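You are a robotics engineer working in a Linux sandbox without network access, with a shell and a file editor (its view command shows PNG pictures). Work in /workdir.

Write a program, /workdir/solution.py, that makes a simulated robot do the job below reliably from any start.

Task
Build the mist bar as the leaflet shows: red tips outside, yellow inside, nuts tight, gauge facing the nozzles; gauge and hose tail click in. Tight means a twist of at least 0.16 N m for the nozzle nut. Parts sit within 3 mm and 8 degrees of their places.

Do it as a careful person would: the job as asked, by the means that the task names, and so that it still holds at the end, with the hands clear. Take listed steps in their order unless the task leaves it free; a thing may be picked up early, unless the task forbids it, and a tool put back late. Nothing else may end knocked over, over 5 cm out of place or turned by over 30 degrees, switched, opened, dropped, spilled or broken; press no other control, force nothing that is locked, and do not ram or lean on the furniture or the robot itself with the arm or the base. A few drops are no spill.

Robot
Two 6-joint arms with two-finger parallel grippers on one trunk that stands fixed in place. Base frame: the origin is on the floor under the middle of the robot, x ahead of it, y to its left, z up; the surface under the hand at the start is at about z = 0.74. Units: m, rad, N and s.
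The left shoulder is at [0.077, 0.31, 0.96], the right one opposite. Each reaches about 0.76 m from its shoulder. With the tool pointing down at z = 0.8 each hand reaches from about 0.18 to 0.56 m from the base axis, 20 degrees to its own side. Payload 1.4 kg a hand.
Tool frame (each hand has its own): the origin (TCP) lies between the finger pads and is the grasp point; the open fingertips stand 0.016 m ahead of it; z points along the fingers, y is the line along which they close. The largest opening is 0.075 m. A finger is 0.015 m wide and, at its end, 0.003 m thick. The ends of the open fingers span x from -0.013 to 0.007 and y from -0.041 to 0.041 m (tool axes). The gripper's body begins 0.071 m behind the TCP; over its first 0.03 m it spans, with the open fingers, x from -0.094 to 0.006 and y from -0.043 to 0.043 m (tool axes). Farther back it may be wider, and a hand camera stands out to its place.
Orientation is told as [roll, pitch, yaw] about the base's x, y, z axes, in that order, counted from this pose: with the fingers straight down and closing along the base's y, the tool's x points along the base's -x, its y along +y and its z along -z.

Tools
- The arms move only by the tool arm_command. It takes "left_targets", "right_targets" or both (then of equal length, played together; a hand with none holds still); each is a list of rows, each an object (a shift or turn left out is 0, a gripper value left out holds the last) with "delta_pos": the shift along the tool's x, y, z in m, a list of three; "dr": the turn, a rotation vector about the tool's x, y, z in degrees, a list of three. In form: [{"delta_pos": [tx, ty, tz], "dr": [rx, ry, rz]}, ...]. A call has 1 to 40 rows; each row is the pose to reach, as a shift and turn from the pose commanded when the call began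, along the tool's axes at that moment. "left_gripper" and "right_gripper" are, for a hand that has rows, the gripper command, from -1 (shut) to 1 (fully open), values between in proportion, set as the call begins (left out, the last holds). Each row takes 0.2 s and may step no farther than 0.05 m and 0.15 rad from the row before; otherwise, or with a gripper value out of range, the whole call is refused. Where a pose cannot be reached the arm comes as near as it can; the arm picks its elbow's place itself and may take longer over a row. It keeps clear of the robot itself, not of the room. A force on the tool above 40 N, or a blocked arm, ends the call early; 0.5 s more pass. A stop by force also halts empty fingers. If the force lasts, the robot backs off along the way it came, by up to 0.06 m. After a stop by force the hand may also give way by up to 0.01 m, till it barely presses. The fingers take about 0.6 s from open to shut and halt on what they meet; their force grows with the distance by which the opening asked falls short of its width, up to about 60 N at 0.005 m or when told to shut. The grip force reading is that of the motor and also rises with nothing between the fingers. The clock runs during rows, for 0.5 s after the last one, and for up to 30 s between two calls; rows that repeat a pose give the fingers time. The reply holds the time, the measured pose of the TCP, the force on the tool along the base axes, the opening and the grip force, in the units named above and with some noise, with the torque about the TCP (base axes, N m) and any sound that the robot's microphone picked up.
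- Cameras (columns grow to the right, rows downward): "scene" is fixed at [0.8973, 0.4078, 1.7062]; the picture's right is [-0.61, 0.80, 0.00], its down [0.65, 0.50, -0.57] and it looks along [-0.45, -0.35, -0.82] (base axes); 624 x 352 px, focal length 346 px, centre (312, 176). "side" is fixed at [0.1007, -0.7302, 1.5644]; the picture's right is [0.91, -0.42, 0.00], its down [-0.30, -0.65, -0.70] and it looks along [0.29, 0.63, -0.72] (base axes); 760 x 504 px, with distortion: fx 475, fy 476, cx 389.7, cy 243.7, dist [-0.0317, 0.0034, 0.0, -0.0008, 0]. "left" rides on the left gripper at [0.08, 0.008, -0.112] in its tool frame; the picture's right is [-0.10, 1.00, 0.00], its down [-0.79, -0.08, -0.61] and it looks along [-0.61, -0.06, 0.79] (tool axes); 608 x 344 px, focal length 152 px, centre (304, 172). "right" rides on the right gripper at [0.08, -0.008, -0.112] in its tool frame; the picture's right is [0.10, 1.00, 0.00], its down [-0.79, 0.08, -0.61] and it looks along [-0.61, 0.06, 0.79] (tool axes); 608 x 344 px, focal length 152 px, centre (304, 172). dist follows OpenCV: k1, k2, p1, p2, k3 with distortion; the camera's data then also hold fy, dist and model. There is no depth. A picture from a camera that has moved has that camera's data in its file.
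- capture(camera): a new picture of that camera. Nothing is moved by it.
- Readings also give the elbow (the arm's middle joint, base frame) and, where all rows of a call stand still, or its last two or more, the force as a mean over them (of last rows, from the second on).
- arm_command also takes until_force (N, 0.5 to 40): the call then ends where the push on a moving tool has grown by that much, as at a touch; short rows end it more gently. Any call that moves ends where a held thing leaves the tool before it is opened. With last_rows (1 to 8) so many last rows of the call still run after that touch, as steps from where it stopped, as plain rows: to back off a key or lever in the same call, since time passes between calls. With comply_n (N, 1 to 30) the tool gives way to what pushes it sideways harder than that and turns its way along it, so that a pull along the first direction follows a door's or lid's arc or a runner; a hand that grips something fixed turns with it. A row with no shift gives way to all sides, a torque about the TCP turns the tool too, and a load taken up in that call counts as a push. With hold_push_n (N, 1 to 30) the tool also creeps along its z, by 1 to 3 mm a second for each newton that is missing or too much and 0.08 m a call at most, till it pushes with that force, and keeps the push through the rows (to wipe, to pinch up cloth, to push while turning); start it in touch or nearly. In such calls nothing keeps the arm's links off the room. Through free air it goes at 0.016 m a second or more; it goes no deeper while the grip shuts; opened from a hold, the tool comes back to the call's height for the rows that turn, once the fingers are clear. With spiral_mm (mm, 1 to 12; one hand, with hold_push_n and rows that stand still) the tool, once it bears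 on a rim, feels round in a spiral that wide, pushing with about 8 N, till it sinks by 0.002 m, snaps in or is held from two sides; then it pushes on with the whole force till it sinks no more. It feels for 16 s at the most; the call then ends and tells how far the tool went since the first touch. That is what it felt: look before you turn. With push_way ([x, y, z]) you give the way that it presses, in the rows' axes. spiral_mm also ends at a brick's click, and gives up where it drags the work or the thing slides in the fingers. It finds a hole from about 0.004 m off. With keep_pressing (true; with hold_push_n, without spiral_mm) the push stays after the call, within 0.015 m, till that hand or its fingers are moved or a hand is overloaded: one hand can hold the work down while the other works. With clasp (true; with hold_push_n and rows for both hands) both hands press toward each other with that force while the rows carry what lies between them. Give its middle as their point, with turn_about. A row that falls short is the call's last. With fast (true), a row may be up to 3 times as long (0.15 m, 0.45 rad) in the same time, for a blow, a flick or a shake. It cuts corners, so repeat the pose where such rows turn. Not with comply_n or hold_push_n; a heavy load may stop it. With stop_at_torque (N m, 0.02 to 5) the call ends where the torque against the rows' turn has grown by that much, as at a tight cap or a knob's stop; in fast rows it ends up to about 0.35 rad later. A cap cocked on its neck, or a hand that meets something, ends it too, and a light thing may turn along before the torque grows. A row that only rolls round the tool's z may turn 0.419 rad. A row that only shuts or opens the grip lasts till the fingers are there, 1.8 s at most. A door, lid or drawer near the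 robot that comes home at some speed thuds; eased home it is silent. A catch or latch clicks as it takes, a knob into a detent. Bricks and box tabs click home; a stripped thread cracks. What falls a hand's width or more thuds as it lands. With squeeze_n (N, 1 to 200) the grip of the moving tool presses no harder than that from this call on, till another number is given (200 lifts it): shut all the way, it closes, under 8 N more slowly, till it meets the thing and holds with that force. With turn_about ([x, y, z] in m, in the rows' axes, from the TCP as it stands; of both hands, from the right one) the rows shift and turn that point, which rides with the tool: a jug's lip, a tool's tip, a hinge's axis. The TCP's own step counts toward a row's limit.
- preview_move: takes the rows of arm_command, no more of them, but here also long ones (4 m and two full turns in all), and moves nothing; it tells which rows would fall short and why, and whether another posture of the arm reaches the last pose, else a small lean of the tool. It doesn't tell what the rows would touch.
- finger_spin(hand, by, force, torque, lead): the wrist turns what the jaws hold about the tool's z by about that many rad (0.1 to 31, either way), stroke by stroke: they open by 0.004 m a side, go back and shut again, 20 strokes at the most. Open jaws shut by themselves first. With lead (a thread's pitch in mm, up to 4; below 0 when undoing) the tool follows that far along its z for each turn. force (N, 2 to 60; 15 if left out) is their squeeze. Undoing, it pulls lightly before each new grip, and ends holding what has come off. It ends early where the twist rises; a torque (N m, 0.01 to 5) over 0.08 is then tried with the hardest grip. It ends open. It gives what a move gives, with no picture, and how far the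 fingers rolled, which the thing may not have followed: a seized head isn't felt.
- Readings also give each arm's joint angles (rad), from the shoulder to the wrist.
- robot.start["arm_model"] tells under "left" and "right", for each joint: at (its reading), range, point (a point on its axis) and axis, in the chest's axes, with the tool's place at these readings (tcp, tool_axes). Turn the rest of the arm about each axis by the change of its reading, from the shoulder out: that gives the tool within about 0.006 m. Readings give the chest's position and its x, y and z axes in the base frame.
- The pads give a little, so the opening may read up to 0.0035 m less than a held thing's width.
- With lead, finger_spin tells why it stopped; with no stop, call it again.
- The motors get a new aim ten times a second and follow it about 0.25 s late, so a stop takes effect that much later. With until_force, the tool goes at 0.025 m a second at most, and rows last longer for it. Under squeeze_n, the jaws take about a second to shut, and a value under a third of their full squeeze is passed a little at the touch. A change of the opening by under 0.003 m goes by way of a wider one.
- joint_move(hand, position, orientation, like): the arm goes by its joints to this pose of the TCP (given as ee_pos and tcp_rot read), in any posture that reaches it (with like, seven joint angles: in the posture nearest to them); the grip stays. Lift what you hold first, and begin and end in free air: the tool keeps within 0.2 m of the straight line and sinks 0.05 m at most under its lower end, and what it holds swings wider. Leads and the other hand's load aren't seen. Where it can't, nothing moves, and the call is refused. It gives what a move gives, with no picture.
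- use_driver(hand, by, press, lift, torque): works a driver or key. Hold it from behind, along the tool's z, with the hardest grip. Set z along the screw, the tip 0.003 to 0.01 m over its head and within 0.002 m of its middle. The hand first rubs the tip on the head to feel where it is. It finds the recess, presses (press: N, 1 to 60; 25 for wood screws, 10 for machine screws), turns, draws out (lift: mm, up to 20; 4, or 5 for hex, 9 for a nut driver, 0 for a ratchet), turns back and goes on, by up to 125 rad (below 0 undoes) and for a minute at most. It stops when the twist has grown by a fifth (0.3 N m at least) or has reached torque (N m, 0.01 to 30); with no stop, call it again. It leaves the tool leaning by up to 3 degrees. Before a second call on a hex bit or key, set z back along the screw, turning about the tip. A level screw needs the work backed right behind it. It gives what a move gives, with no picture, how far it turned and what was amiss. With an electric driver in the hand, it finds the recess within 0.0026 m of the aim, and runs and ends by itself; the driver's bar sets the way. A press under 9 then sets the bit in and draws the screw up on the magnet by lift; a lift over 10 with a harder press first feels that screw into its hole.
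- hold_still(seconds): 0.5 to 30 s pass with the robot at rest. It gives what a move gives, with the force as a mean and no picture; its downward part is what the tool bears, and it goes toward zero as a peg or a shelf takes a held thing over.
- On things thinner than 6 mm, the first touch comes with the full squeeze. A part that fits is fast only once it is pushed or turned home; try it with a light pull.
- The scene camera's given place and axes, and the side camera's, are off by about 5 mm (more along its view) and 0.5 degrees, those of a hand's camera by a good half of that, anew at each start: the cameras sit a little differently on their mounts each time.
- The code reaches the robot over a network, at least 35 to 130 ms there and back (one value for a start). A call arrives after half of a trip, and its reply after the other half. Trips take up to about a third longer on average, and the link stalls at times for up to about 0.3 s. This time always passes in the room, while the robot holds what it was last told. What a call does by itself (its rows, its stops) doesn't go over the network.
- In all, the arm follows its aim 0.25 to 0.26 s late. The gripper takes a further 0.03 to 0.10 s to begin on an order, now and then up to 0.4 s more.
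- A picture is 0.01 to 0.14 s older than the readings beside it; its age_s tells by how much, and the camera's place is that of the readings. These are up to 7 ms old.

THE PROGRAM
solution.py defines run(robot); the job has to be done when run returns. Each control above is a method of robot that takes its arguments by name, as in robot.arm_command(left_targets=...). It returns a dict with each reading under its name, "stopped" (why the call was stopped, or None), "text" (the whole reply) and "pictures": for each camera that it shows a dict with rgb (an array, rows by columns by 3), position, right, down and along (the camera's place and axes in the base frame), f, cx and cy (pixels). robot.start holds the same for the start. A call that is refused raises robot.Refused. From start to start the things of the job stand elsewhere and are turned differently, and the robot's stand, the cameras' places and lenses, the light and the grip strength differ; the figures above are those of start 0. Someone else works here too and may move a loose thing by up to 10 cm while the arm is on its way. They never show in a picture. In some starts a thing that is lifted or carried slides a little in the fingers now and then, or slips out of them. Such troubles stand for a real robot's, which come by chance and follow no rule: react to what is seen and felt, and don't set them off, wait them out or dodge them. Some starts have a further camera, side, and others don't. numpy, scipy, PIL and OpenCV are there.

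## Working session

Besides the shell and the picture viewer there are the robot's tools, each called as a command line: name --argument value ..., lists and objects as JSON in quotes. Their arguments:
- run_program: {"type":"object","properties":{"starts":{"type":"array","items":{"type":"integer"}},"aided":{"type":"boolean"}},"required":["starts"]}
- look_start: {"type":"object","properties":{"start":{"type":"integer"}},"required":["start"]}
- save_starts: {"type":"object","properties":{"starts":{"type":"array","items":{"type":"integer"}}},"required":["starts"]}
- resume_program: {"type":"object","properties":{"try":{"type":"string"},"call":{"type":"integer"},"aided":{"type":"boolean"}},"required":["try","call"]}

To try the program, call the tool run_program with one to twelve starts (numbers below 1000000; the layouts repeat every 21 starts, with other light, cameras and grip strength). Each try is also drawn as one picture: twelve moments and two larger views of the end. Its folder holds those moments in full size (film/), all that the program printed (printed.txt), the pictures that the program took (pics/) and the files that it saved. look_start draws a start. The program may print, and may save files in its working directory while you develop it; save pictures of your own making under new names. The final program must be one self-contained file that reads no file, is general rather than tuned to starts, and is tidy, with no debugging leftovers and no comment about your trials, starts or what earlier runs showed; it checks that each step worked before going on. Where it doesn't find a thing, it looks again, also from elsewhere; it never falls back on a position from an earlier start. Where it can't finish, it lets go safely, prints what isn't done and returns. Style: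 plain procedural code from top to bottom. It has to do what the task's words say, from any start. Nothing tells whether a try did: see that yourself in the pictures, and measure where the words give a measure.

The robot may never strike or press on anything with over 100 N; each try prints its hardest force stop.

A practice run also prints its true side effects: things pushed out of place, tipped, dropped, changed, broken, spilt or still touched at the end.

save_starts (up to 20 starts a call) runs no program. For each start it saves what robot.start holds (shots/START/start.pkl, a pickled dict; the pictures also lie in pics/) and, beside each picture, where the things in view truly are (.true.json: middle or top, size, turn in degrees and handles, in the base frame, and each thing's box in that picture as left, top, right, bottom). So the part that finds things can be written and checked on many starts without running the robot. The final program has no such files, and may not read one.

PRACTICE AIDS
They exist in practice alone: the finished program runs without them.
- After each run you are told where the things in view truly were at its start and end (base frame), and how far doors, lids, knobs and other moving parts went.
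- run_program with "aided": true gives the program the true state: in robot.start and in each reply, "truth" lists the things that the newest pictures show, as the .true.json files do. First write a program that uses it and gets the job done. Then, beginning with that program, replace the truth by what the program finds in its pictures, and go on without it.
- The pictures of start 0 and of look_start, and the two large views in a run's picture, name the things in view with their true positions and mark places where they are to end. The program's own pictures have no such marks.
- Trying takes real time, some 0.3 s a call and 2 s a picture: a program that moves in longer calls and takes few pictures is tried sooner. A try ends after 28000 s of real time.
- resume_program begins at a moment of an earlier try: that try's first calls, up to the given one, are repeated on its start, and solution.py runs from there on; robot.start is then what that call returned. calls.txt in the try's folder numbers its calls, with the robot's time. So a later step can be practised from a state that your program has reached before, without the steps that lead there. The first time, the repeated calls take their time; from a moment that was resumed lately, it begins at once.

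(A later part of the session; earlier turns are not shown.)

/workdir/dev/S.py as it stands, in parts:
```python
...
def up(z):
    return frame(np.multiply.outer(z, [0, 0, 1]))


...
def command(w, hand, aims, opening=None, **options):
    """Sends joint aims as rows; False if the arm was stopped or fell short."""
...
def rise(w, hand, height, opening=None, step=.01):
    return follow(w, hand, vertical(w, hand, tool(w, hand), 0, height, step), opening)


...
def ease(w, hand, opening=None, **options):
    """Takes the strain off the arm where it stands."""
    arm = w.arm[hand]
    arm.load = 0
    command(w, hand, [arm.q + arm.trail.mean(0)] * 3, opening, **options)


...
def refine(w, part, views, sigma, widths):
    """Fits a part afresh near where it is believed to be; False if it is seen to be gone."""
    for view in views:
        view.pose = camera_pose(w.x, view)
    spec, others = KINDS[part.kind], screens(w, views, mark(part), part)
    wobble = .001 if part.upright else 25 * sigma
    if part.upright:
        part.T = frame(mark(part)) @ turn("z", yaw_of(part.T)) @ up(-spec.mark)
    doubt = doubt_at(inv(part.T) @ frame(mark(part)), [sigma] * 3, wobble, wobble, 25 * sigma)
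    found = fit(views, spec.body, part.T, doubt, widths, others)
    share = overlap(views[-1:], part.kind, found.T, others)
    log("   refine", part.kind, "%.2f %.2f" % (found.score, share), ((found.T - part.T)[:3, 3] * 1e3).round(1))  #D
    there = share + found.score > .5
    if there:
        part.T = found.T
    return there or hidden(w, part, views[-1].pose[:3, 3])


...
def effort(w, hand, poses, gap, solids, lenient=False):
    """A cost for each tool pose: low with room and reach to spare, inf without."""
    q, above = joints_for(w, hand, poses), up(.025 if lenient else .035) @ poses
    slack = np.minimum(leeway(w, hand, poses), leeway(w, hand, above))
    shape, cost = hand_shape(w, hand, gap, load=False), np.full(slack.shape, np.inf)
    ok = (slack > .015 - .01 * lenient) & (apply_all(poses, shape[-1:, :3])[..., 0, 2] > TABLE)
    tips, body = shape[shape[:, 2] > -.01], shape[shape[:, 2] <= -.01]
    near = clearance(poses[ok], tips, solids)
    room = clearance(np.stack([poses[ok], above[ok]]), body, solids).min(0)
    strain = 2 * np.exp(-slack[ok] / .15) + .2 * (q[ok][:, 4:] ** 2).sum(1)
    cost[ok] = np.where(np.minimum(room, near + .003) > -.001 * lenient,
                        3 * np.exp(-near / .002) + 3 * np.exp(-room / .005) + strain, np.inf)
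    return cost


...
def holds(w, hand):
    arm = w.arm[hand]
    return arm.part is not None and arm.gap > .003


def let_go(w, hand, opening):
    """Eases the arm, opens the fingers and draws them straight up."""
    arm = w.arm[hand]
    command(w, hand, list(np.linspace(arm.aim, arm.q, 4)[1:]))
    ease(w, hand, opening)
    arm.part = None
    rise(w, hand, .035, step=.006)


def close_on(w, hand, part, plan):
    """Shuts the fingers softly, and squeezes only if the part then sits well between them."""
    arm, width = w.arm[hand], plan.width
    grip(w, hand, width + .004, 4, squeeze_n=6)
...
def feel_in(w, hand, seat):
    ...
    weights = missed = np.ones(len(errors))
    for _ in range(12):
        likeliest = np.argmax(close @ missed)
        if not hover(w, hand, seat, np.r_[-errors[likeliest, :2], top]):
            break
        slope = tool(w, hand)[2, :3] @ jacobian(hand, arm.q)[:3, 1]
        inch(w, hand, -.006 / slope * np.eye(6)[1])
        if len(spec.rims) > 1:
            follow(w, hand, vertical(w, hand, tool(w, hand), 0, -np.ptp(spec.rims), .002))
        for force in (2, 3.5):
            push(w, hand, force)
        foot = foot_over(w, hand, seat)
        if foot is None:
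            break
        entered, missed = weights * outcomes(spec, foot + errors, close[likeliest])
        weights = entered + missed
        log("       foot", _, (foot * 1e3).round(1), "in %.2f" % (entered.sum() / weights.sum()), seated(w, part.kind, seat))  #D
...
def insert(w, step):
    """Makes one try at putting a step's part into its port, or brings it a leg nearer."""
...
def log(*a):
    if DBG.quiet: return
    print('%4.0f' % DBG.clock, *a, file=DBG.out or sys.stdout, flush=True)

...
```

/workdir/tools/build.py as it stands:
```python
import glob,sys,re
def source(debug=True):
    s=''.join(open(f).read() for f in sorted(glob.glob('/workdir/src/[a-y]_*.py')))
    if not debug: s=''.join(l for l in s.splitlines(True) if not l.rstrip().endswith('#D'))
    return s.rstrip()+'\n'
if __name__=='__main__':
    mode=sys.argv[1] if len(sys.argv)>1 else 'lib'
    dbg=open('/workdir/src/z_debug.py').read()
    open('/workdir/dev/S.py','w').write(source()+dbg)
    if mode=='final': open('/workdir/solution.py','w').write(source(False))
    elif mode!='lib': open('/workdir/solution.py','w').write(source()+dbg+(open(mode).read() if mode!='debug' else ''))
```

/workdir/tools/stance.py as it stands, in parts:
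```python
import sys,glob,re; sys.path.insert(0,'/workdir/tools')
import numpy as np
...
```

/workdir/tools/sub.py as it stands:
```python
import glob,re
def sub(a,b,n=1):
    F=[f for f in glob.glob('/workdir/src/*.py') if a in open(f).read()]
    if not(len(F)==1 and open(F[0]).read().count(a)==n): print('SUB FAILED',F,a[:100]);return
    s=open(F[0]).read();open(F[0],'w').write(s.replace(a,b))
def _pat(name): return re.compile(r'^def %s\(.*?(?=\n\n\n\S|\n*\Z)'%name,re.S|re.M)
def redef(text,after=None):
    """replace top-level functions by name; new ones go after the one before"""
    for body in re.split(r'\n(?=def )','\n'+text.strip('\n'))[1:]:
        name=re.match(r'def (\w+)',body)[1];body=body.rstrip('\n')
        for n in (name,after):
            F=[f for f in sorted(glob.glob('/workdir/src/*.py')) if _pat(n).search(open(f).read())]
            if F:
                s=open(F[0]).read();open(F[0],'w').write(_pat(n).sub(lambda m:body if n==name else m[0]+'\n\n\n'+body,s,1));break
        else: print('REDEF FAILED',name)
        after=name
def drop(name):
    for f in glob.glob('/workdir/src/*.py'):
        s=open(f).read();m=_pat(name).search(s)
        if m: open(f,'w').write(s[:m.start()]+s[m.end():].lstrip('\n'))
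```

View /workdir/v/b.png

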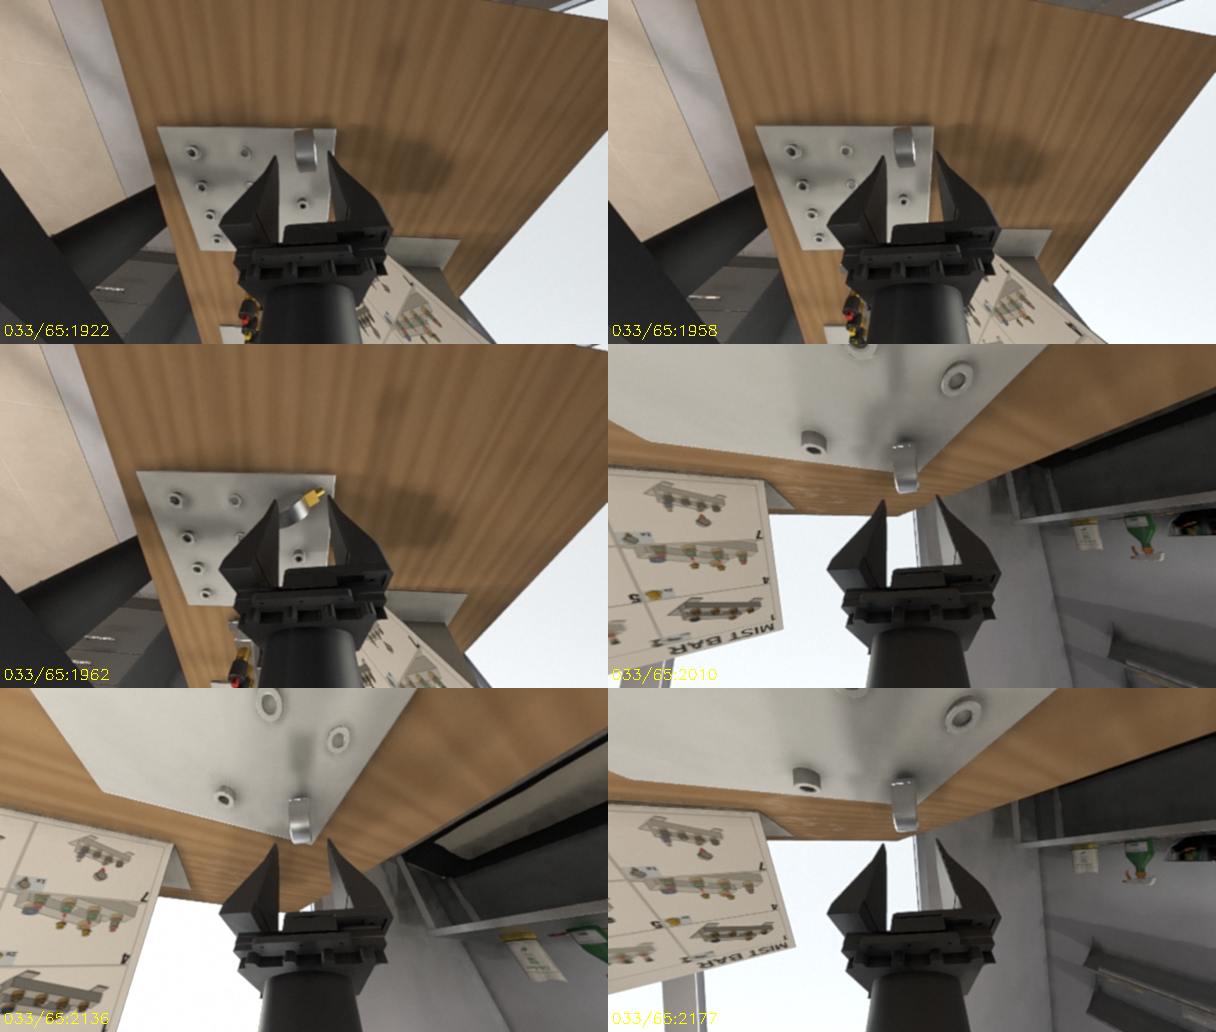

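View /workdir/v/a.png

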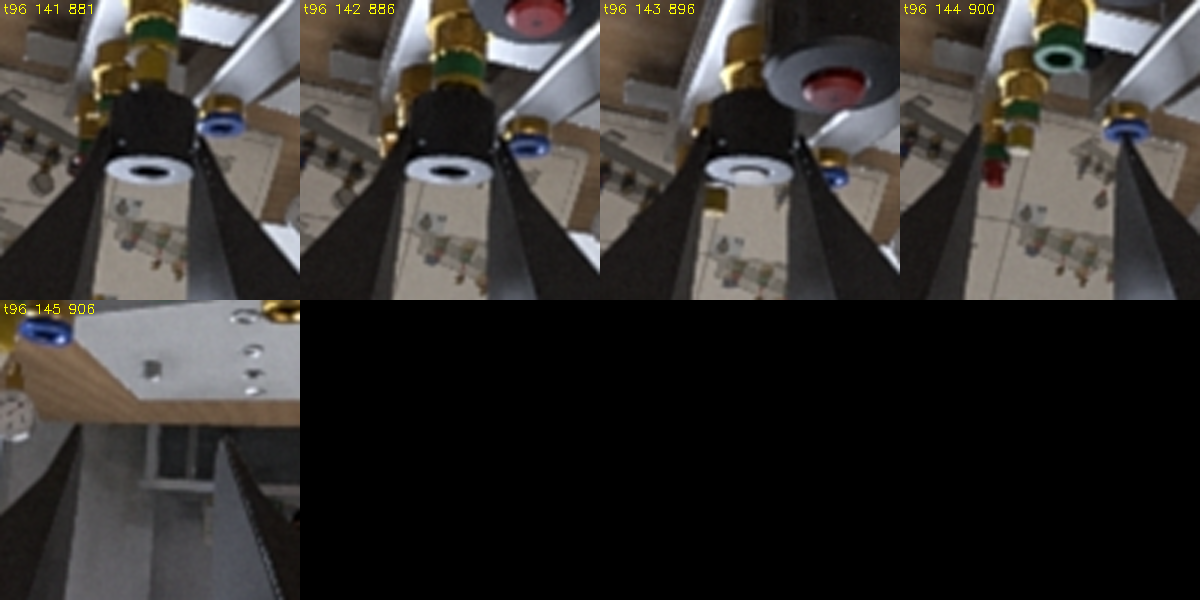

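```bash
cd /workdir && cat tools/calls.py; python tools/calls.py 033_start65 1947 1966; python tools/calls.py 033_start96 884 902; grep -n -E "^ *(4[3-4][0-9])" runs/033_start96/calls.txt | cut -c1-200 | head -3
```

```text
from lib import *
D=load(sys.argv[1]);t0,t1=map(float,sys.argv[2:4])
for c in D['calls']:
    if t0<=c['clock']<=t1: print('%.1f'%c['clock'],c['hand'][0],c['q'].round(3),((c['aim']-c['q'])*1e3).round(0),c['F'],(apply(forward(c['hand'],c['q']),[0,0,PINCH])*1e3).round(1),c['gap'])
1956.2 l [ 0.038  1.209  0.511  1.406 -0.23   1.369] [ -4. -21.   6.  12. -13. -10.] [0.4, 0.8, -0.8] [569.6 401.9 839.6] 0.0499
1957.9 l [ 0.032  1.205  0.492  1.401 -0.238  1.364] [ -4. -21.  43.   3. -11. -10.] [0.6, -0.1, -0.1] [575.5 400.4 846.6] 0.0499
1962.0 l [ 0.035  1.237  0.568  1.334 -0.24   1.353] [  8.  -9.  24. -17.  13.  -1.] [2.3, -1.0, 1.0] [569.5 402.  812. ] 0.0499
1963.4 l [ 0.037  1.236  0.568  1.334 -0.239  1.354] [  6.  -9.  24. -17.  11.  -2.] [2.3, -0.7, 0.1] [569.5 402.4 812. ] 0.0499
1965.3 l [ 0.037  1.254  0.436  1.365 -0.239  1.352] [ 6. -1.  4. 86. 12. -0.] [-6.7, -0.5, -1.8] [589.  403.2 836.7] 0.0499
884.3 r [0.517 0.804 1.223 0.476 0.12  0.1  ] [ 3. -0. -4.  2.  4. -2.] [-1.5, -0.8, -0.7] [564.4 -32.2 862. ] 0.0269
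886.0 r [0.517 0.816 1.253 0.434 0.117 0.098] [ 3. 13.  2. -7.  6.  0.] [-1.0, -0.1, 0.7] [563.9 -32.2 849. ] 0.0269
887.3 r [0.517 0.818 1.254 0.43  0.117 0.099] [ 3. 12. -5. -8. -6. -1.] [1.9, 0.6, 0.3] [564.2 -31.9 847.9] 0.0269
888.4 r [0.517 0.819 1.254 0.423 0.117 0.098] [ 3. 13. -5. -1.  0. -0.] [-0.1, -0.3, 0.9] [565.6 -31.1 848.5] 0.0269
889.4 r [0.517 0.819 1.254 0.425 0.117 0.099] [ 3. 14. -6. 10. -0. -2.] [-1.9, -0.6, 0.1] [564.9 -31.4 847.9] 0.0269
890.4 r [0.517 0.823 1.254 0.425 0.119 0.1  ] [ 3. 11. -5.  3. -2. -2.] [-0.9, -0.1, 0.4] [564.9 -31.8 846. ] 0.0269
891.5 r [0.517 0.826 1.258 0.422 0.118 0.099] [  3.  18. -10.   7.   0.  -1.] [0.0, -0.2, 0.8] [564.1 -32.1 843.2] 0.0269
893.1 r [0.517 0.835 1.267 0.404 0.118 0.1  ] [  3.  11.   9. -11.   0.  -1.] [-0.8, -1.2, 0.6] [564.5 -31.9 837.3] 0.0269
894.6 r [0.517 0.835 1.278 0.397 0.113 0.1  ] [ 0. 25.  2. 22.  2.  0.] [1.1, 0.2, 1.6] [562.5 -32.1 833.9] 0.0269
896.0 r [0.517 0.84  1.283 0.387 0.112 0.1  ] [ 0. 30. 14. 42. -3.  0.] [-0.2, 1.4, 4.6] [562.4 -31.8 830.3] 0.0269
897.5 r [0.517 0.84  1.281 0.388 0.113 0.099] [ 0. -2.  4.  1. -0.  1.] [-3.2, -2.0, -0.7] [563.  -31.8 831.3] 0.0269
898.8 r [0.517 0.839 1.282 0.387 0.113 0.098] [ 3.  2. -7.  6.  0.  0.] [0.2, -0.2, -0.6] [563.1 -31.7 831.7] 0.0441
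900.6 r [0.517 0.807 1.207 0.505 0.113 0.099] [  3. -19.  -9.   5.  -0.  -1.] [-1.4, -0.7, -0.9] [561.7 -32.5 862.5] 0.0441
430:430 881.7 s arm_command
431:431 881.9 s capture
432:432 883.3 s arm_command
```

```bash
cd /workdir && cat > tools/nutfoot.py <<'E'
import glob,re,sys
import numpy as np
R=[]
for f in sorted(glob.glob('/workdir/runs/0[23]*/out.txt')):
    if int(f.split('/')[3][:3])<int(sys.argv[1]): continue
    kind=None;last=None;pushes=[]
    for l in open(f):
        m=re.search(r'STEP (\d+) (.*?) (put_in|tighten|call)',l)
        if m: kind=m[2];last=None
        if 'push' in l: pushes.append(re.search(r'\[(.*?)\]',l)[1].split())
        if kind==sys.argv[2] and re.search(r' foot \d',l) and 'TRUE' in l:
            v=re.findall(r'\[(.*?)\]',l);last=(f.split('/')[3],l.split()[0],np.array(v[0].split(),float),np.array(v[1].split(),float),float(re.search(r' in (\S+)',l)[1]),np.array(pushes[-2:],float))
        if last and 'seated?' in l:
            v=re.findall(r'\[(.*?)\]',l);R.append(last+(v[1] if len(v)>1 else '',));last=None
print(len(R))
E=np.array([r[2] for r in R]);T=np.array([r[3] for r in R])
print('est',np.percentile(np.hypot(*E[:,:2].T),[50,80,90,95,99]),np.percentile(E[:,2],[1,10,50,90,99]));print('true',np.percentile(np.hypot(*T[:,:2].T),[50,80,90,95,99]),np.unique(T[:,2],return_counts=True))
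for r in sorted(R,key=lambda r:-np.hypot(*r[3][:2]))[:int(sys.argv[3])]: print(r[0],r[1],r[2],r[3],r[4],r[5].ravel(),'->',r[6])
E
python tools/nutfoot.py 28 nut 22
```

```text
191
est [0.92195445 1.64924225 2.02484567 2.36083099 3.18862936] [3.96 4.7  5.5  6.6  7.4 ]
true [0.56568542 0.90553851 1.2083046  2.43917605 3.1607786 ] (array([5., 6., 7.]), array([169,   5,  17]))
033_start67 824 [-0.6 -0.8  6.3] [ 1.  -3.4  7. ] 0.99 [-1.9 -1.7 -5.7 -0.6 -0.2 -4.4] -> -0.3 -0.6 -0. 
033_start134 1684 [-1.8  0.4  7. ] [ 1.3 -3.1  7. ] 0.97 [ 0.3 -0.3 -1.5 -0.4  0.1 -3.6] ->  0.5 -1.1 -0. 
033_start96 896 [-2.  -1.4  7.4] [-2.7 -1.6  7. ] 0.96 [-1.9 -0.2 -3.4 -0.1  0.2 -3.6] -> -57.9  -0.4  -0. 
031_start56 1129 [0.1 0.4 7.4] [-0.3  2.7  7. ] 0.91 [-1.1 -0.1 -6.1 -0.5  0.  -2. ] ->  0.3  0.5 -0. 
031_start113 1551 [ 1.6 -1.3  7.5] [-1.1  2.4  7. ] 0.93 [ 2.4 -1.  -0.2 -0.  -0.  -0.2] ->  0.4 -0.3 -0. 
030_start56 1701 [-0.3  0.4  6.5] [2.  1.7 7. ] 0.98 [-1.1  0.4 -4.8  0.2  0.4 -3.8] -> -0.2  1.1 -0. 
031_start56 1267 [-1.5 -1.1  6.3] [-1.   2.4  7. ] 0.99 [-0.1  0.2 -2.8 -1.  -0.3 -4.2] ->  0.6  0.  -0. 
031_start79 1126 [-2.9 -2.2  6.6] [-1.5  2.1  7. ] 0.94 [-2.5 -1.1 -5.4 -1.5 -0.3 -4.3] ->  0.5  0.1 -0. 
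030_start57 1225 [-1.6 -0.8  7.3] [ 1.1 -2.3  7. ] 0.93 [-0.8 -0.4 -4.2 -0.1  0.  -2.2] ->  0.1 -0.2 -0. 
032_start78 1154 [-2.3 -1.1  7.4] [ 1.1 -2.2  7. ] 0.9 [-2.5 -1.5 -6.5  0.3 -0.4 -1.9] ->  0.2 -0.1 -0. 
028_start125 1703 [-2.2  0.1  7.3] [0.3 2.4 7. ] 0.93 [-1.2  0.  -4.9  0.1 -0.  -0.1] ->  0.4  0.4 -0. 
028_start54 980 [-1.1 -1.2  7.4] [-1.8 -1.6  7. ] 0.94 [-2.2 -0.9 -6.5 -0.  -0.1 -0.7] ->  0.4  0.1 -0. 
031_start56 1198 [-0.9 -0.3  6.2] [-0.2  2.3  6. ] 0.99 [-1.8 -0.7 -6.5 -1.   0.6 -4.4] ->  0.3 -0.9 -0. 
033_start100 1541 [-1.6 -1.1  7.2] [-1.5  1.7  7. ] 0.96 [-2.4 -0.7 -6.1 -0.1  0.5 -1.2] -> -0.4 -0.2 -0. 
032_start76 913 [-1.7  0.6  6.9] [0.2 2.2 7. ] 0.98 [-0.7  0.  -4.4 -0.1  0.  -0.5] -> -0.5  0.  -0. 
032_start64 1064 [-0.9 -1.3  7.3] [ 1.3 -1.4  7. ] 0.97 [-1.3 -0.9 -4.7 -0.4  0.2 -1.3] ->  0.1  0.5 -0. 
030_start43 784 [-2.7  1.   7.2] [-1.  -1.6  7. ] 0.96 [-2.3  1.1 -5.1 -0.2  0.1 -0.9] -> -0.1  0.6 -0. 
032_start80 1217 [-1.4 -0.7  6.6] [1.4 1.  7. ] 0.98 [-0.6 -0.2 -2.8 -0.1 -0.  -0.3] -> -0.4  0.4 -0. 
031_start46 1125 [-0.8 -0.2  4.5] [-0.3 -1.4  5. ] 1.0 [-0.5 -0.5 -2.4 -0.5  1.3 -5.8] -> -0.3 -1.4 -0. 
030_start92 1054 [ 0.3 -0.1  4.7] [ 0.5 -1.1  5. ] 1.0 [-0.7  0.5 -5.6  1.3 -0.3 -2.5] ->  0.5 -1.1 -0. 
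028_start42 1646 [ 0.2 -0.   5.1] [0.8 0.9 5. ] 1.0 [-0.9 -0.4 -6.8 -0.1  0.3 -0.4] ->  0.8  0.9 -0. 
033_start77 1495 [ 0.3 -0.2  4.9] [0.8 0.9 5. ] 1.0 [ 0.2 -0.1 -3.9 -0.   0.4 -5.3] ->  0.8  0.9 -0. 
```

```bash
cd /workdir && cp -r src /tmp/src_033 && grep -h "refine gauge" runs/0{28,30,31,32,33}*/out.txt | awk '{printf "%.1f\n",$4+$5}' | sort | uniq -c | tr '\n' ';'; cat > /tmp/e.py <<'E'
import sys; sys.path.insert(0,'/workdir/tools')
from sub import *
sub('''    there = share + found.score > .5
''','''    there = share + found.score > (.33 if part.kind == "gauge" else .5)     # a dial may hide its brass
''')
sub('''    there = share + found.score > (.33 if part.kind == "gauge" else .5)     # a dial may hide its brass
''','''    there = share + found.score > (.33 if part.kind == "gauge" else .5)     # its brass may be hidden
''')
sub('''    strain = 2 * np.exp(-slack[ok] / .15) + .2 * (q[ok][:, 4:] ** 2).sum(1)
''','''    bent, rolled = q[ok][:, 4:].T ** 2              # a stretched arm may lurch across rolled fingers
    strain = 2 * np.exp(-slack[ok] / .15) + .2 * bent + rolled * (.2 + 8 * np.exp(-slack[ok] / .05))
''')
sub('''0, -np.ptp(spec.rims), .002))''','''0, spec.rest - max(spec.rims), .002))''')
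redef('''
def let_go(w, hand, opening):
    """Eases the arm and the grip, so that nothing springs away; opens and draws the fingers up."""
    arm = w.arm[hand]
    command(w, hand, list(np.linspace(arm.aim, arm.q, 4)[1:]))
    for squeeze in (6, 3, 1) if holds(w, hand) else ():
        ease(w, hand, squeeze_n=squeeze)
        log("     soft", squeeze, arm.gap, w.reply[hand + "_finger_force"])  #D
    ease(w, hand, opening, squeeze_n=10)
    arm.part = None
    rise(w, hand, .035, step=.006)
''')
E
python /tmp/e.py; grep -E "STEP (8|9|10|11) nut put" runs/033_start{96,67,134,100}/out.txt runs/031_start56/out.txt
```

```text
      2 0.1;      3 0.4;     13 0.5;     11 0.6;      2 0.7;      1 0.8;      1 0.9;      6 1.0;      7 1.1;     25 1.2;     36 1.3;    131 1.4;     66 1.5;     46 1.6;      3 1.7;runs/033_start96/out.txt: 768 STEP 8 nut put_in call 374
runs/033_start96/out.txt: 843 STEP 9 nut put_in call 413
runs/033_start96/out.txt:1033 STEP 9 nut put_in call 500
runs/033_start67/out.txt: 758 STEP 8 nut put_in call 367
runs/033_start67/out.txt: 835 STEP 9 nut put_in call 407
runs/033_start67/out.txt: 951 STEP 9 nut put_in call 454
runs/033_start67/out.txt:1035 STEP 10 nut put_in call 492
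runs/033_start67/out.txt:1098 STEP 11 nut put_in call 528
runs/033_start134/out.txt:1616 STEP 8 nut put_in call 898
runs/033_start134/out.txt:1696 STEP 9 nut put_in call 954
runs/033_start134/out.txt:1774 STEP 10 nut put_in call 1009
runs/033_start134/out.txt:1847 STEP 11 nut put_in call 1049
runs/033_start100/out.txt:1347 STEP 8 nut put_in call 629
runs/033_start100/out.txt:1436 STEP 9 nut put_in call 685
runs/033_start100/out.txt:1494 STEP 10 nut put_in call 722
runs/033_start100/out.txt:1552 STEP 11 nut put_in call 757
runs/031_start56/out.txt:1028 STEP 8 nut put_in call 468
runs/031_start56/out.txt:1139 STEP 9 nut put_in call 539
runs/031_start56/out.txt:1208 STEP 10 nut put_in call 580
runs/031_start56/out.txt:1277 STEP 11 nut put_in call 621
```

```bash
cd /workdir && printf '\nDBG.cap=270\n' > /tmp/cap.py && python tools/build.py /tmp/cap.py && echo "033_start96 413" > dev/resume.txt
```

```text
(no output)
```

resume_program --try "033_start96" --call 413 --aided true

```text
start 96: the program ran to its end; ended at 1117 s after 162 calls; force stops 0; side effects: none; picture: runs/034_start96/film.png
truly, at the start (base frame, m): mist bar manifold middle [0.589, -0.008, 0.775], turned 6.0 degrees; nozzle strainer middle [0.495, 0.358, 0.763], turned -31.0 degrees; red spray tip middle [0.485, 0.433, 0.749], turned -70.0 degrees; nozzle strainer middle [0.705, 0.185, 0.755], turned -66.0 degrees; yellow spray tip middle [0.394, 0.107, 0.749], turned -76.0 degrees; nozzle strainer middle [0.601, 0.112, 0.763], turned -47.0 degrees; yellow spray tip middle [0.537, 0.34, 0.757], turned 92.0 degrees; nozzle strainer middle [0.587, 0.294, 0.763], turned -157.0 degrees; red spray tip middle [0.491, -0.144, 0.749], turned 49.0 degrees; nozzle nut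 middle [0.428, -0.029, 0.751], turned 176.0 degrees; nozzle nut middle [0.562, -0.304, 0.759], turned 127.0 degrees; nozzle nut middle [0.403, -0.324, 0.751], turned -83.0 degrees; nozzle nut middle [0.518, -0.551, 0.751], turned -178.0 degrees; pressure gauge middle [0.789, 0.249, 0.779], turned -25.0 degrees; hose tail middle [0.423, -0.142, 0.768], turned 37.0 degrees; white parts board middle [0.557, 0.235, 0.75], turned -90.0 degrees
truly, at the end (base frame, m): mist bar manifold middle [0.589, -0.008, 0.775], turned 7.0 degrees; nozzle strainer middle [0.678, -0.019, 0.804], turned -63.0 degrees; red spray tip middle [0.678, -0.019, 0.824], turned -117.0 degrees; nozzle strainer middle [0.562, -0.032, 0.804], turned -75.0 degrees; yellow spray tip middle [0.562, -0.032, 0.824], turned -78.0 degrees; nozzle strainer middle [0.505, -0.039, 0.804], turned -72.0 degrees; yellow spray tip middle [0.621, -0.026, 0.824], turned 78.0 degrees; nozzle strainer middle [0.621, -0.026, 0.804], turned 180.0 degrees; red spray tip middle [0.505, -0.039, 0.824], turned 55.0 degrees; nozzle nut middle [0.678, -0.019, 0.819], turned 162.0 degrees; nozzle nut middle [0.62, -0.026, 0.819], turned 132.0 degrees; nozzle nut middle [0.563, -0.033, 0.819], turned -68.0 degrees; nozzle nut middle [0.505, -0.039, 0.818], turned 105.0 degrees; pressure gauge middle [0.789, 0.249, 0.779], turned -25.0 degrees; hose tail middle [0.423, -0.142, 0.768], turned 37.0 degrees; white parts board middle [0.557, 0.235, 0.75], turned -90.0 degrees
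TIMEOUT
fitted 12 loose 4
sim 1117 s, real 262 s, cpu 16 s, 36 views, 163 MB
```

```bash
cd /workdir && r=$(ls runs | tail -1); echo $r; tools/g $r 0 9999 "STEP|dip|push|foot|soft|seated|NOT"
```

```text
034_start96
 861 STEP 9 nut put_in call 5
 902 dip aim [-0.1 0. 22.] foot [-1.2 0.3 36.8] TRUE [-1.5 0.3 36.] tilt 1 yaw -69.0
 906 dip aim [-0.1 0. 22.] foot [0.2 0.1 24.7] TRUE [-0.5 0.2 25.] tilt 1 yaw -69.0
 919 push 2 [0. 0.7 -3.3] 
 921 push 3.5 [0. -0. -0.6] 
 921 foot 0 [0.2 -0.1 5.3] in 1.00 TRUE [0.4 -0.9 5.] tilt 0 yaw -69.0
 924 soft 6 0.0285 9.1
 925 soft 3 0.0285 6.1
 927 soft 1 0.0285 5.7
 935 seated? 0.49 0.74 [0.1 0. 0.6 -17.4 22.8 0.2] TRUE [0.4 -0.9 -0.] tilt 0 yaw -69.0
 935 STEP 10 nut put_in call 50
 977 dip aim [-0.1 -0. 22.] foot [-2.2 0. 32.] TRUE [-1.2 -0.2 32.] tilt 1 yaw 133.0
 980 dip aim [-0.1 -0. 22.] foot [0.9 0.3 28.6] TRUE [1.9 0.4 28.] tilt 0 yaw 133.0
 989 push 2 [-2.4 -1.1 -5.7] 
 990 push 3.5 [-0.5 0.3 -0.8] 
 990 foot 0 [-0.7 -0.5 5.2] in 1.00 TRUE [-0.2 -0.3 5.] tilt 0 yaw 132.0
 993 soft 6 0.0285 9.2
 995 soft 3 0.0285 5.6
 996 soft 1 0.0285 5.4
1005 seated? 0.54 0.84 [-0. -0.4 -0.1 -17.2 20.4 0.] TRUE [-0.2 -0.3 -0.] tilt 0 yaw 132.0
1005 STEP 11 nut put_in call 93
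1043 dip aim [-0.1 -0.1 22.] foot [-0.6 -0.7 35.7] TRUE [0.1 -1. 35.] tilt 0 yaw 160.0
1047 dip aim [-0.1 -0.1 22.] foot [-0.4 -0.5 27.9] TRUE [0.1 -1. 28.] tilt 0 yaw 160.0
1060 push 2 [0.1 0.1 -1.] 
1062 push 3.5 [-0.6 0.1 -1.2] 
1062 foot 0 [2. 0.5 9.7] in 0.01 TRUE [2.2 -0.3 10.] tilt 1 yaw 160.0
1064 dip aim [0.2 0. 22.] foot [-1.3 -0.9 13.] TRUE [0. -1.1 13.] tilt 0 yaw 161.0
1077 push 2 [-0.1 0. -1.3] 
1079 push 3.5 [-0.6 0.2 -0.8] 
1079 foot 1 [-0.5 -0.3 4.9] in 0.98 TRUE [0.1 -0.2 5.] tilt 0 yaw 161.0
1082 soft 6 0.0281 9.3
1083 soft 3 0.0285 5.9
1084 soft 1 0.0285 5.6
1091 seated? 0.51 0.82 [-1.3 -1. 0.9 9.1 41.1 -0.2] TRUE [0.1 -0.2 -0.] tilt 0 yaw 162.0
1091 STEP 8 nut tighten call 152
```

```bash
cd /workdir && sed -i 's/for squeeze in (6, 3, 1) if/for squeeze in (8, 2) if/' src/h_hand.py && python tools/build.py debug && for s in 67 68 134 72 74 77 100 146; do echo "== $s"; W=110 tools/g 033_start$s 10 9999 "SLID|NOT |GONE|LOST|BLOCKER|MISSING|TIGHT|REFUSED|ROUGH|MOVED|dragged|anchor|!" "snap"; done
```

```text
== 67
 866 GONE nut [0.5684 -0.3604 0.7632] False
== 68
 431 held 0.50 0.62 0.56 [-0.5 0. -0. 1.7] [-0.7 -0. -0. 14.1] 0.0164 SLID err [-1.2 0.1 -0.6] tilt 0 yaw -177
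== 134
 278 NOT TAKEN strainer [0.7918 0.4614 0.7694] True
 400 dragged 52 err [43.2 -8.1 13.1] tilt 83 yaw -109.0
 443 dragged 61 err [24. 8. 6.] tilt 83 yaw -90.0
 478 dragged 68 err [18.7 -7.7 4.5] tilt 83 yaw -98.0
 769 GONE strainer [0.5067 0.2214 0.7709] False
 971 held 0.73 0.86 0.85 [0.4 -0.2 -0. 0.4] [1. -0.1 1.3 249.4] 0.0155 SLID err [-1.1 0.6 0.1] tilt 2 yaw -22.
1016 held 0.61 0.76 0.88 [-0.5 -0.2 0.1 0.1] [-0.3 -0.2 0.4 96.1] 0.0155 SLID err [-1. 4.2 0.9] tilt 14 yaw 12
1494 NOT TAKEN yellow tip [0.7481 0.1287 0.7597] False
1526 NOT TAKEN yellow tip [0.75 0.1283 0.76] False
== 72
 582 held 0.56 0.68 0.61 [-0. 0.3 -0.1 0.4] [-0.1 0.2 0.1 10.] 0.0114 SLID err [-0.6 3.4 3.] tilt 0 yaw -75.0
1020 held 0.64 0.76 0.88 [1.3 0.2 0. 3.3] [1.2 0.3 0.1 66.6] 0.027 SLID err [-0.2 -0. 0.2] tilt 0 yaw -172.0
== 74
== 77
 504 held 0.49 0.68 0.62 [-0.6 0. 0.1 -0.6] [1.9 0.1 0.4 251.4] 0.0158 SLID err [-0.5 1. -0.7] tilt 0 yaw 73.0
 587 held 0.40 0.55 0.70 [-0.4 -0.2 -0.2 2.3] [0. -0.3 0.2 36.2] 0.0158 SLID err [-2.8 2.3 -2.9] tilt 12 yaw 6
 956 NOT TAKEN yellow tip [0.4765 0.3345 0.7579] False
1069 held 0.56 0.68 0.87 [0.4 -0.2 0.3 7.9] [1.3 0.2 1.2 111.3] 0.0275 SLID err [0.4 0.6 0.1] tilt 0 yaw 170.0
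1218 ! right stopped in row 13 (right hand): the held thing left the tool; the commanded pose is now the measu
1223 anchor right False [0. 2.9 -0.5 -2.9 0.4 1.2]
1237 NOT SEATED
2636 held 0.62 0.73 0.90 [0.7 -0.3 -0.1 6.3] [0.9 -0.1 0.2 178.7] 0.0226 SLID err [-0.1 0.9 -0.5] tilt 1 yaw 5
== 100
 437 held 0.60 0.72 0.74 [0.1 0. 0. 2.1] [0.5 0.1 0. 76.] 0.0156 SLID err [-0.8 0.4 -0.7] tilt 0 yaw -6.0
 531 NOT TAKEN red tip [0.5312 0.117 0.7582] False
 546 GONE red tip [0.5312 0.117 0.7582] False
 825 NOT TAKEN yellow tip [0.755 0.1294 0.7501] True
 884 dragged 138 err [32. -12.8 2.2] tilt 1 yaw 24.0
 951 NOT TAKEN yellow tip [0.7251 0.1456 0.75] False
 966 GONE yellow tip [0.7251 0.1456 0.75] False
1130 held 0.64 0.77 0.80 [0.1 0. 0.1 1.2] [-0.5 -0. 0.2 116.4] 0.0104 SLID err [0.6 3.5 0.7] tilt 103 yaw 169.
1200 NOT TAKEN yellow tip [0.3723 -0.147 0.748] False
== 146
 393 GONE strainer [0.4077 0.2679 0.7639] False
 802 NOT TAKEN yellow tip [0.7991 0.4292 0.7507] True
 872 dragged 143 err [32. -10. 3.1] tilt 0 yaw 116.0
 901 dragged 150 err [32.1 12.4 2.7] tilt 0 yaw 126.0
```

```bash
cd /workdir && W=200 tools/g 033_start77 1200 1440 "." "refine|nudge"
```

```text
1202 take 1 [0.7 1.9 -1.8] err [-1.9 0.6 0.5] tilt 0 yaw -88.0
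1207 take 2 [0.2 -0.1 -0.8] err [-1.7 0.5 0.7] tilt 0 yaw -88.0
1212 gap 0.0283 0.028 [0.8 0.2 14.4]
1215 held 0.91 0.93 0.93 [0.2 -0.1 0.2 7.5] [0.2 -0. 0.8 26.] 0.0275 err [-2. 0.8 2.2] tilt 1 yaw -88.0
1215 bring cost 0.9
1218 ! right stopped in row 13 (right hand): the held thing left the tool; the commanded pose is now the measured one {'heard': 'thud'} [3.2, 0.0, 0.9]
1223 anchor right False [0. 2.9 -0.5 -2.9 0.4 1.2]
1229 seated? 0.16 0.01 [-2.2 2.1 1.6 65.3 121.2 -2.3] TRUE [-57.5 -0. -0.] tilt 0 yaw 78.0
1233 seated? 0.15 0.01 [-1.1 1.3 2. -10.1 80.7 -0.7] TRUE [-57.5 -0. -0.] tilt 0 yaw 78.0
1237 seated? 0.15 0.01 [-0.8 0.9 1.6 12.6 58.3 -1.] TRUE [-57.4 -0. -0.] tilt 0 yaw 78.0
1237 NOT SEATED
1281 fingers left 0.92 [0.1 1.]
1321 fingers right 0.96 [0. 0.2]
1325 furniture 1 2 13
1325 parts 4 h1.4@0.690,-0.250/0 n1.7@0.557,-0.349/0 n1.5@0.494,-0.089/0 g1.4@0.425,0.453/0
1325 STEP 10 nut put_in call 735
1325 route nut right tilt 50 cost 0.8 2.5 slant 0.0 side 35 
1358 locate nut 1.57 0.70 0.88 1 err [-2.5 -2. 1.4] tilt 0 yaw -64.0
1358 route nut right tilt 52 cost 0.2 1.8 slant 0.0 side 35 
1364 take 0 [0.9 0.4 -26.2] err [-2.2 -1.1 1.] tilt 0 yaw -64.0
1366 take 1 [-2.2 1. -5.2] err [-2.1 -0.1 0.7] tilt 0 yaw -64.0
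1369 take 2 [0.6 0.2 -0.3] err [-1.9 -0. 0.6] tilt 0 yaw -64.0
1372 gap 0.0288 0.028 [-0.2 -0.5 13.7]
1376 held 0.93 0.94 0.94 [0.4 -0. 0.1 8.2] [0.4 -0. 0.5 27.1] 0.0282 err [-1.7 0.5 2.] tilt 1 yaw -64.0
1376 bring cost 0.9
1383 held 0.91 0.92 0.93 [0.5 0.1 0.1 8.7] [0.6 0.1 0.6 28.9] 0.0282 err [0.5 0.4 -0.2] tilt 0 yaw -38.0
1383 dip aim [-0.1 -0. 22.] foot [-0.8 1.5 37.8] TRUE [0.8 1. 38.] tilt 0 yaw -38.0
1388 held 0.85 0.86 0.93 [0.6 0.1 0.1 8.2] [0.7 0.1 0.6 29.7] 0.0282 err [0.5 0.2 0.7] tilt 1 yaw -38.0
1388 dip aim [-0.1 -0. 22.] foot [-1.9 -0.9 25.2] TRUE [-1. 2.4 25.] tilt 1 yaw -38.0
1399 push 2 [-1.9 -0.4 -5.3] 
1400 push 3.5 [-0. -0.1 -1.7] 
1400 held 0.80 0.81 0.94 [0.7 -0. 0. 7.1] [0.7 -0.1 0.3 25.1] 0.0282 err [-0.4 0.2 -1.3] tilt 1 yaw -38.0
1400 foot 0 [-1.7 -0.9 9.5] in 0.04 TRUE [-1. 2.4 9.] tilt 1 yaw -38.0
1402 held 0.80 0.83 0.94 [0.6 -0. 0.1 9.4] [0.7 -0. 0.6 33.6] 0.0282 err [0.5 0.3 1.6] tilt 0 yaw -38.0
1402 dip aim [1.4 0.4 22.] foot [-3. -1.4 16.] TRUE [-0.8 3.4 16.] tilt 0 yaw -38.0
1414 push 2 [-0.5 0.3 -4.3] 
1415 push 3.5 [0.1 0.4 -4.9] 
1415 held 0.76 0.77 0.93 [0.6 0.1 0.2 4.6] [0.6 0.1 0.7 23.] 0.0282 err [-1.1 -0.5 -0.8] tilt 0 yaw -35.0
1415 foot 1 [0. 0.5 5.] in 0.99 TRUE [0.6 0.1 5.] tilt 0 yaw -35.0
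1425 seated? 0.63 0.91 [-0.3 0.1 -0. 29.9 28. 0.3] TRUE [0.6 0. -0.] tilt 0 yaw -35.0
1425 STEP 11 nut put_in call 789
1425 route nut left tilt 40 cost 0.9 1.6 slant 0.0 side 31 
```

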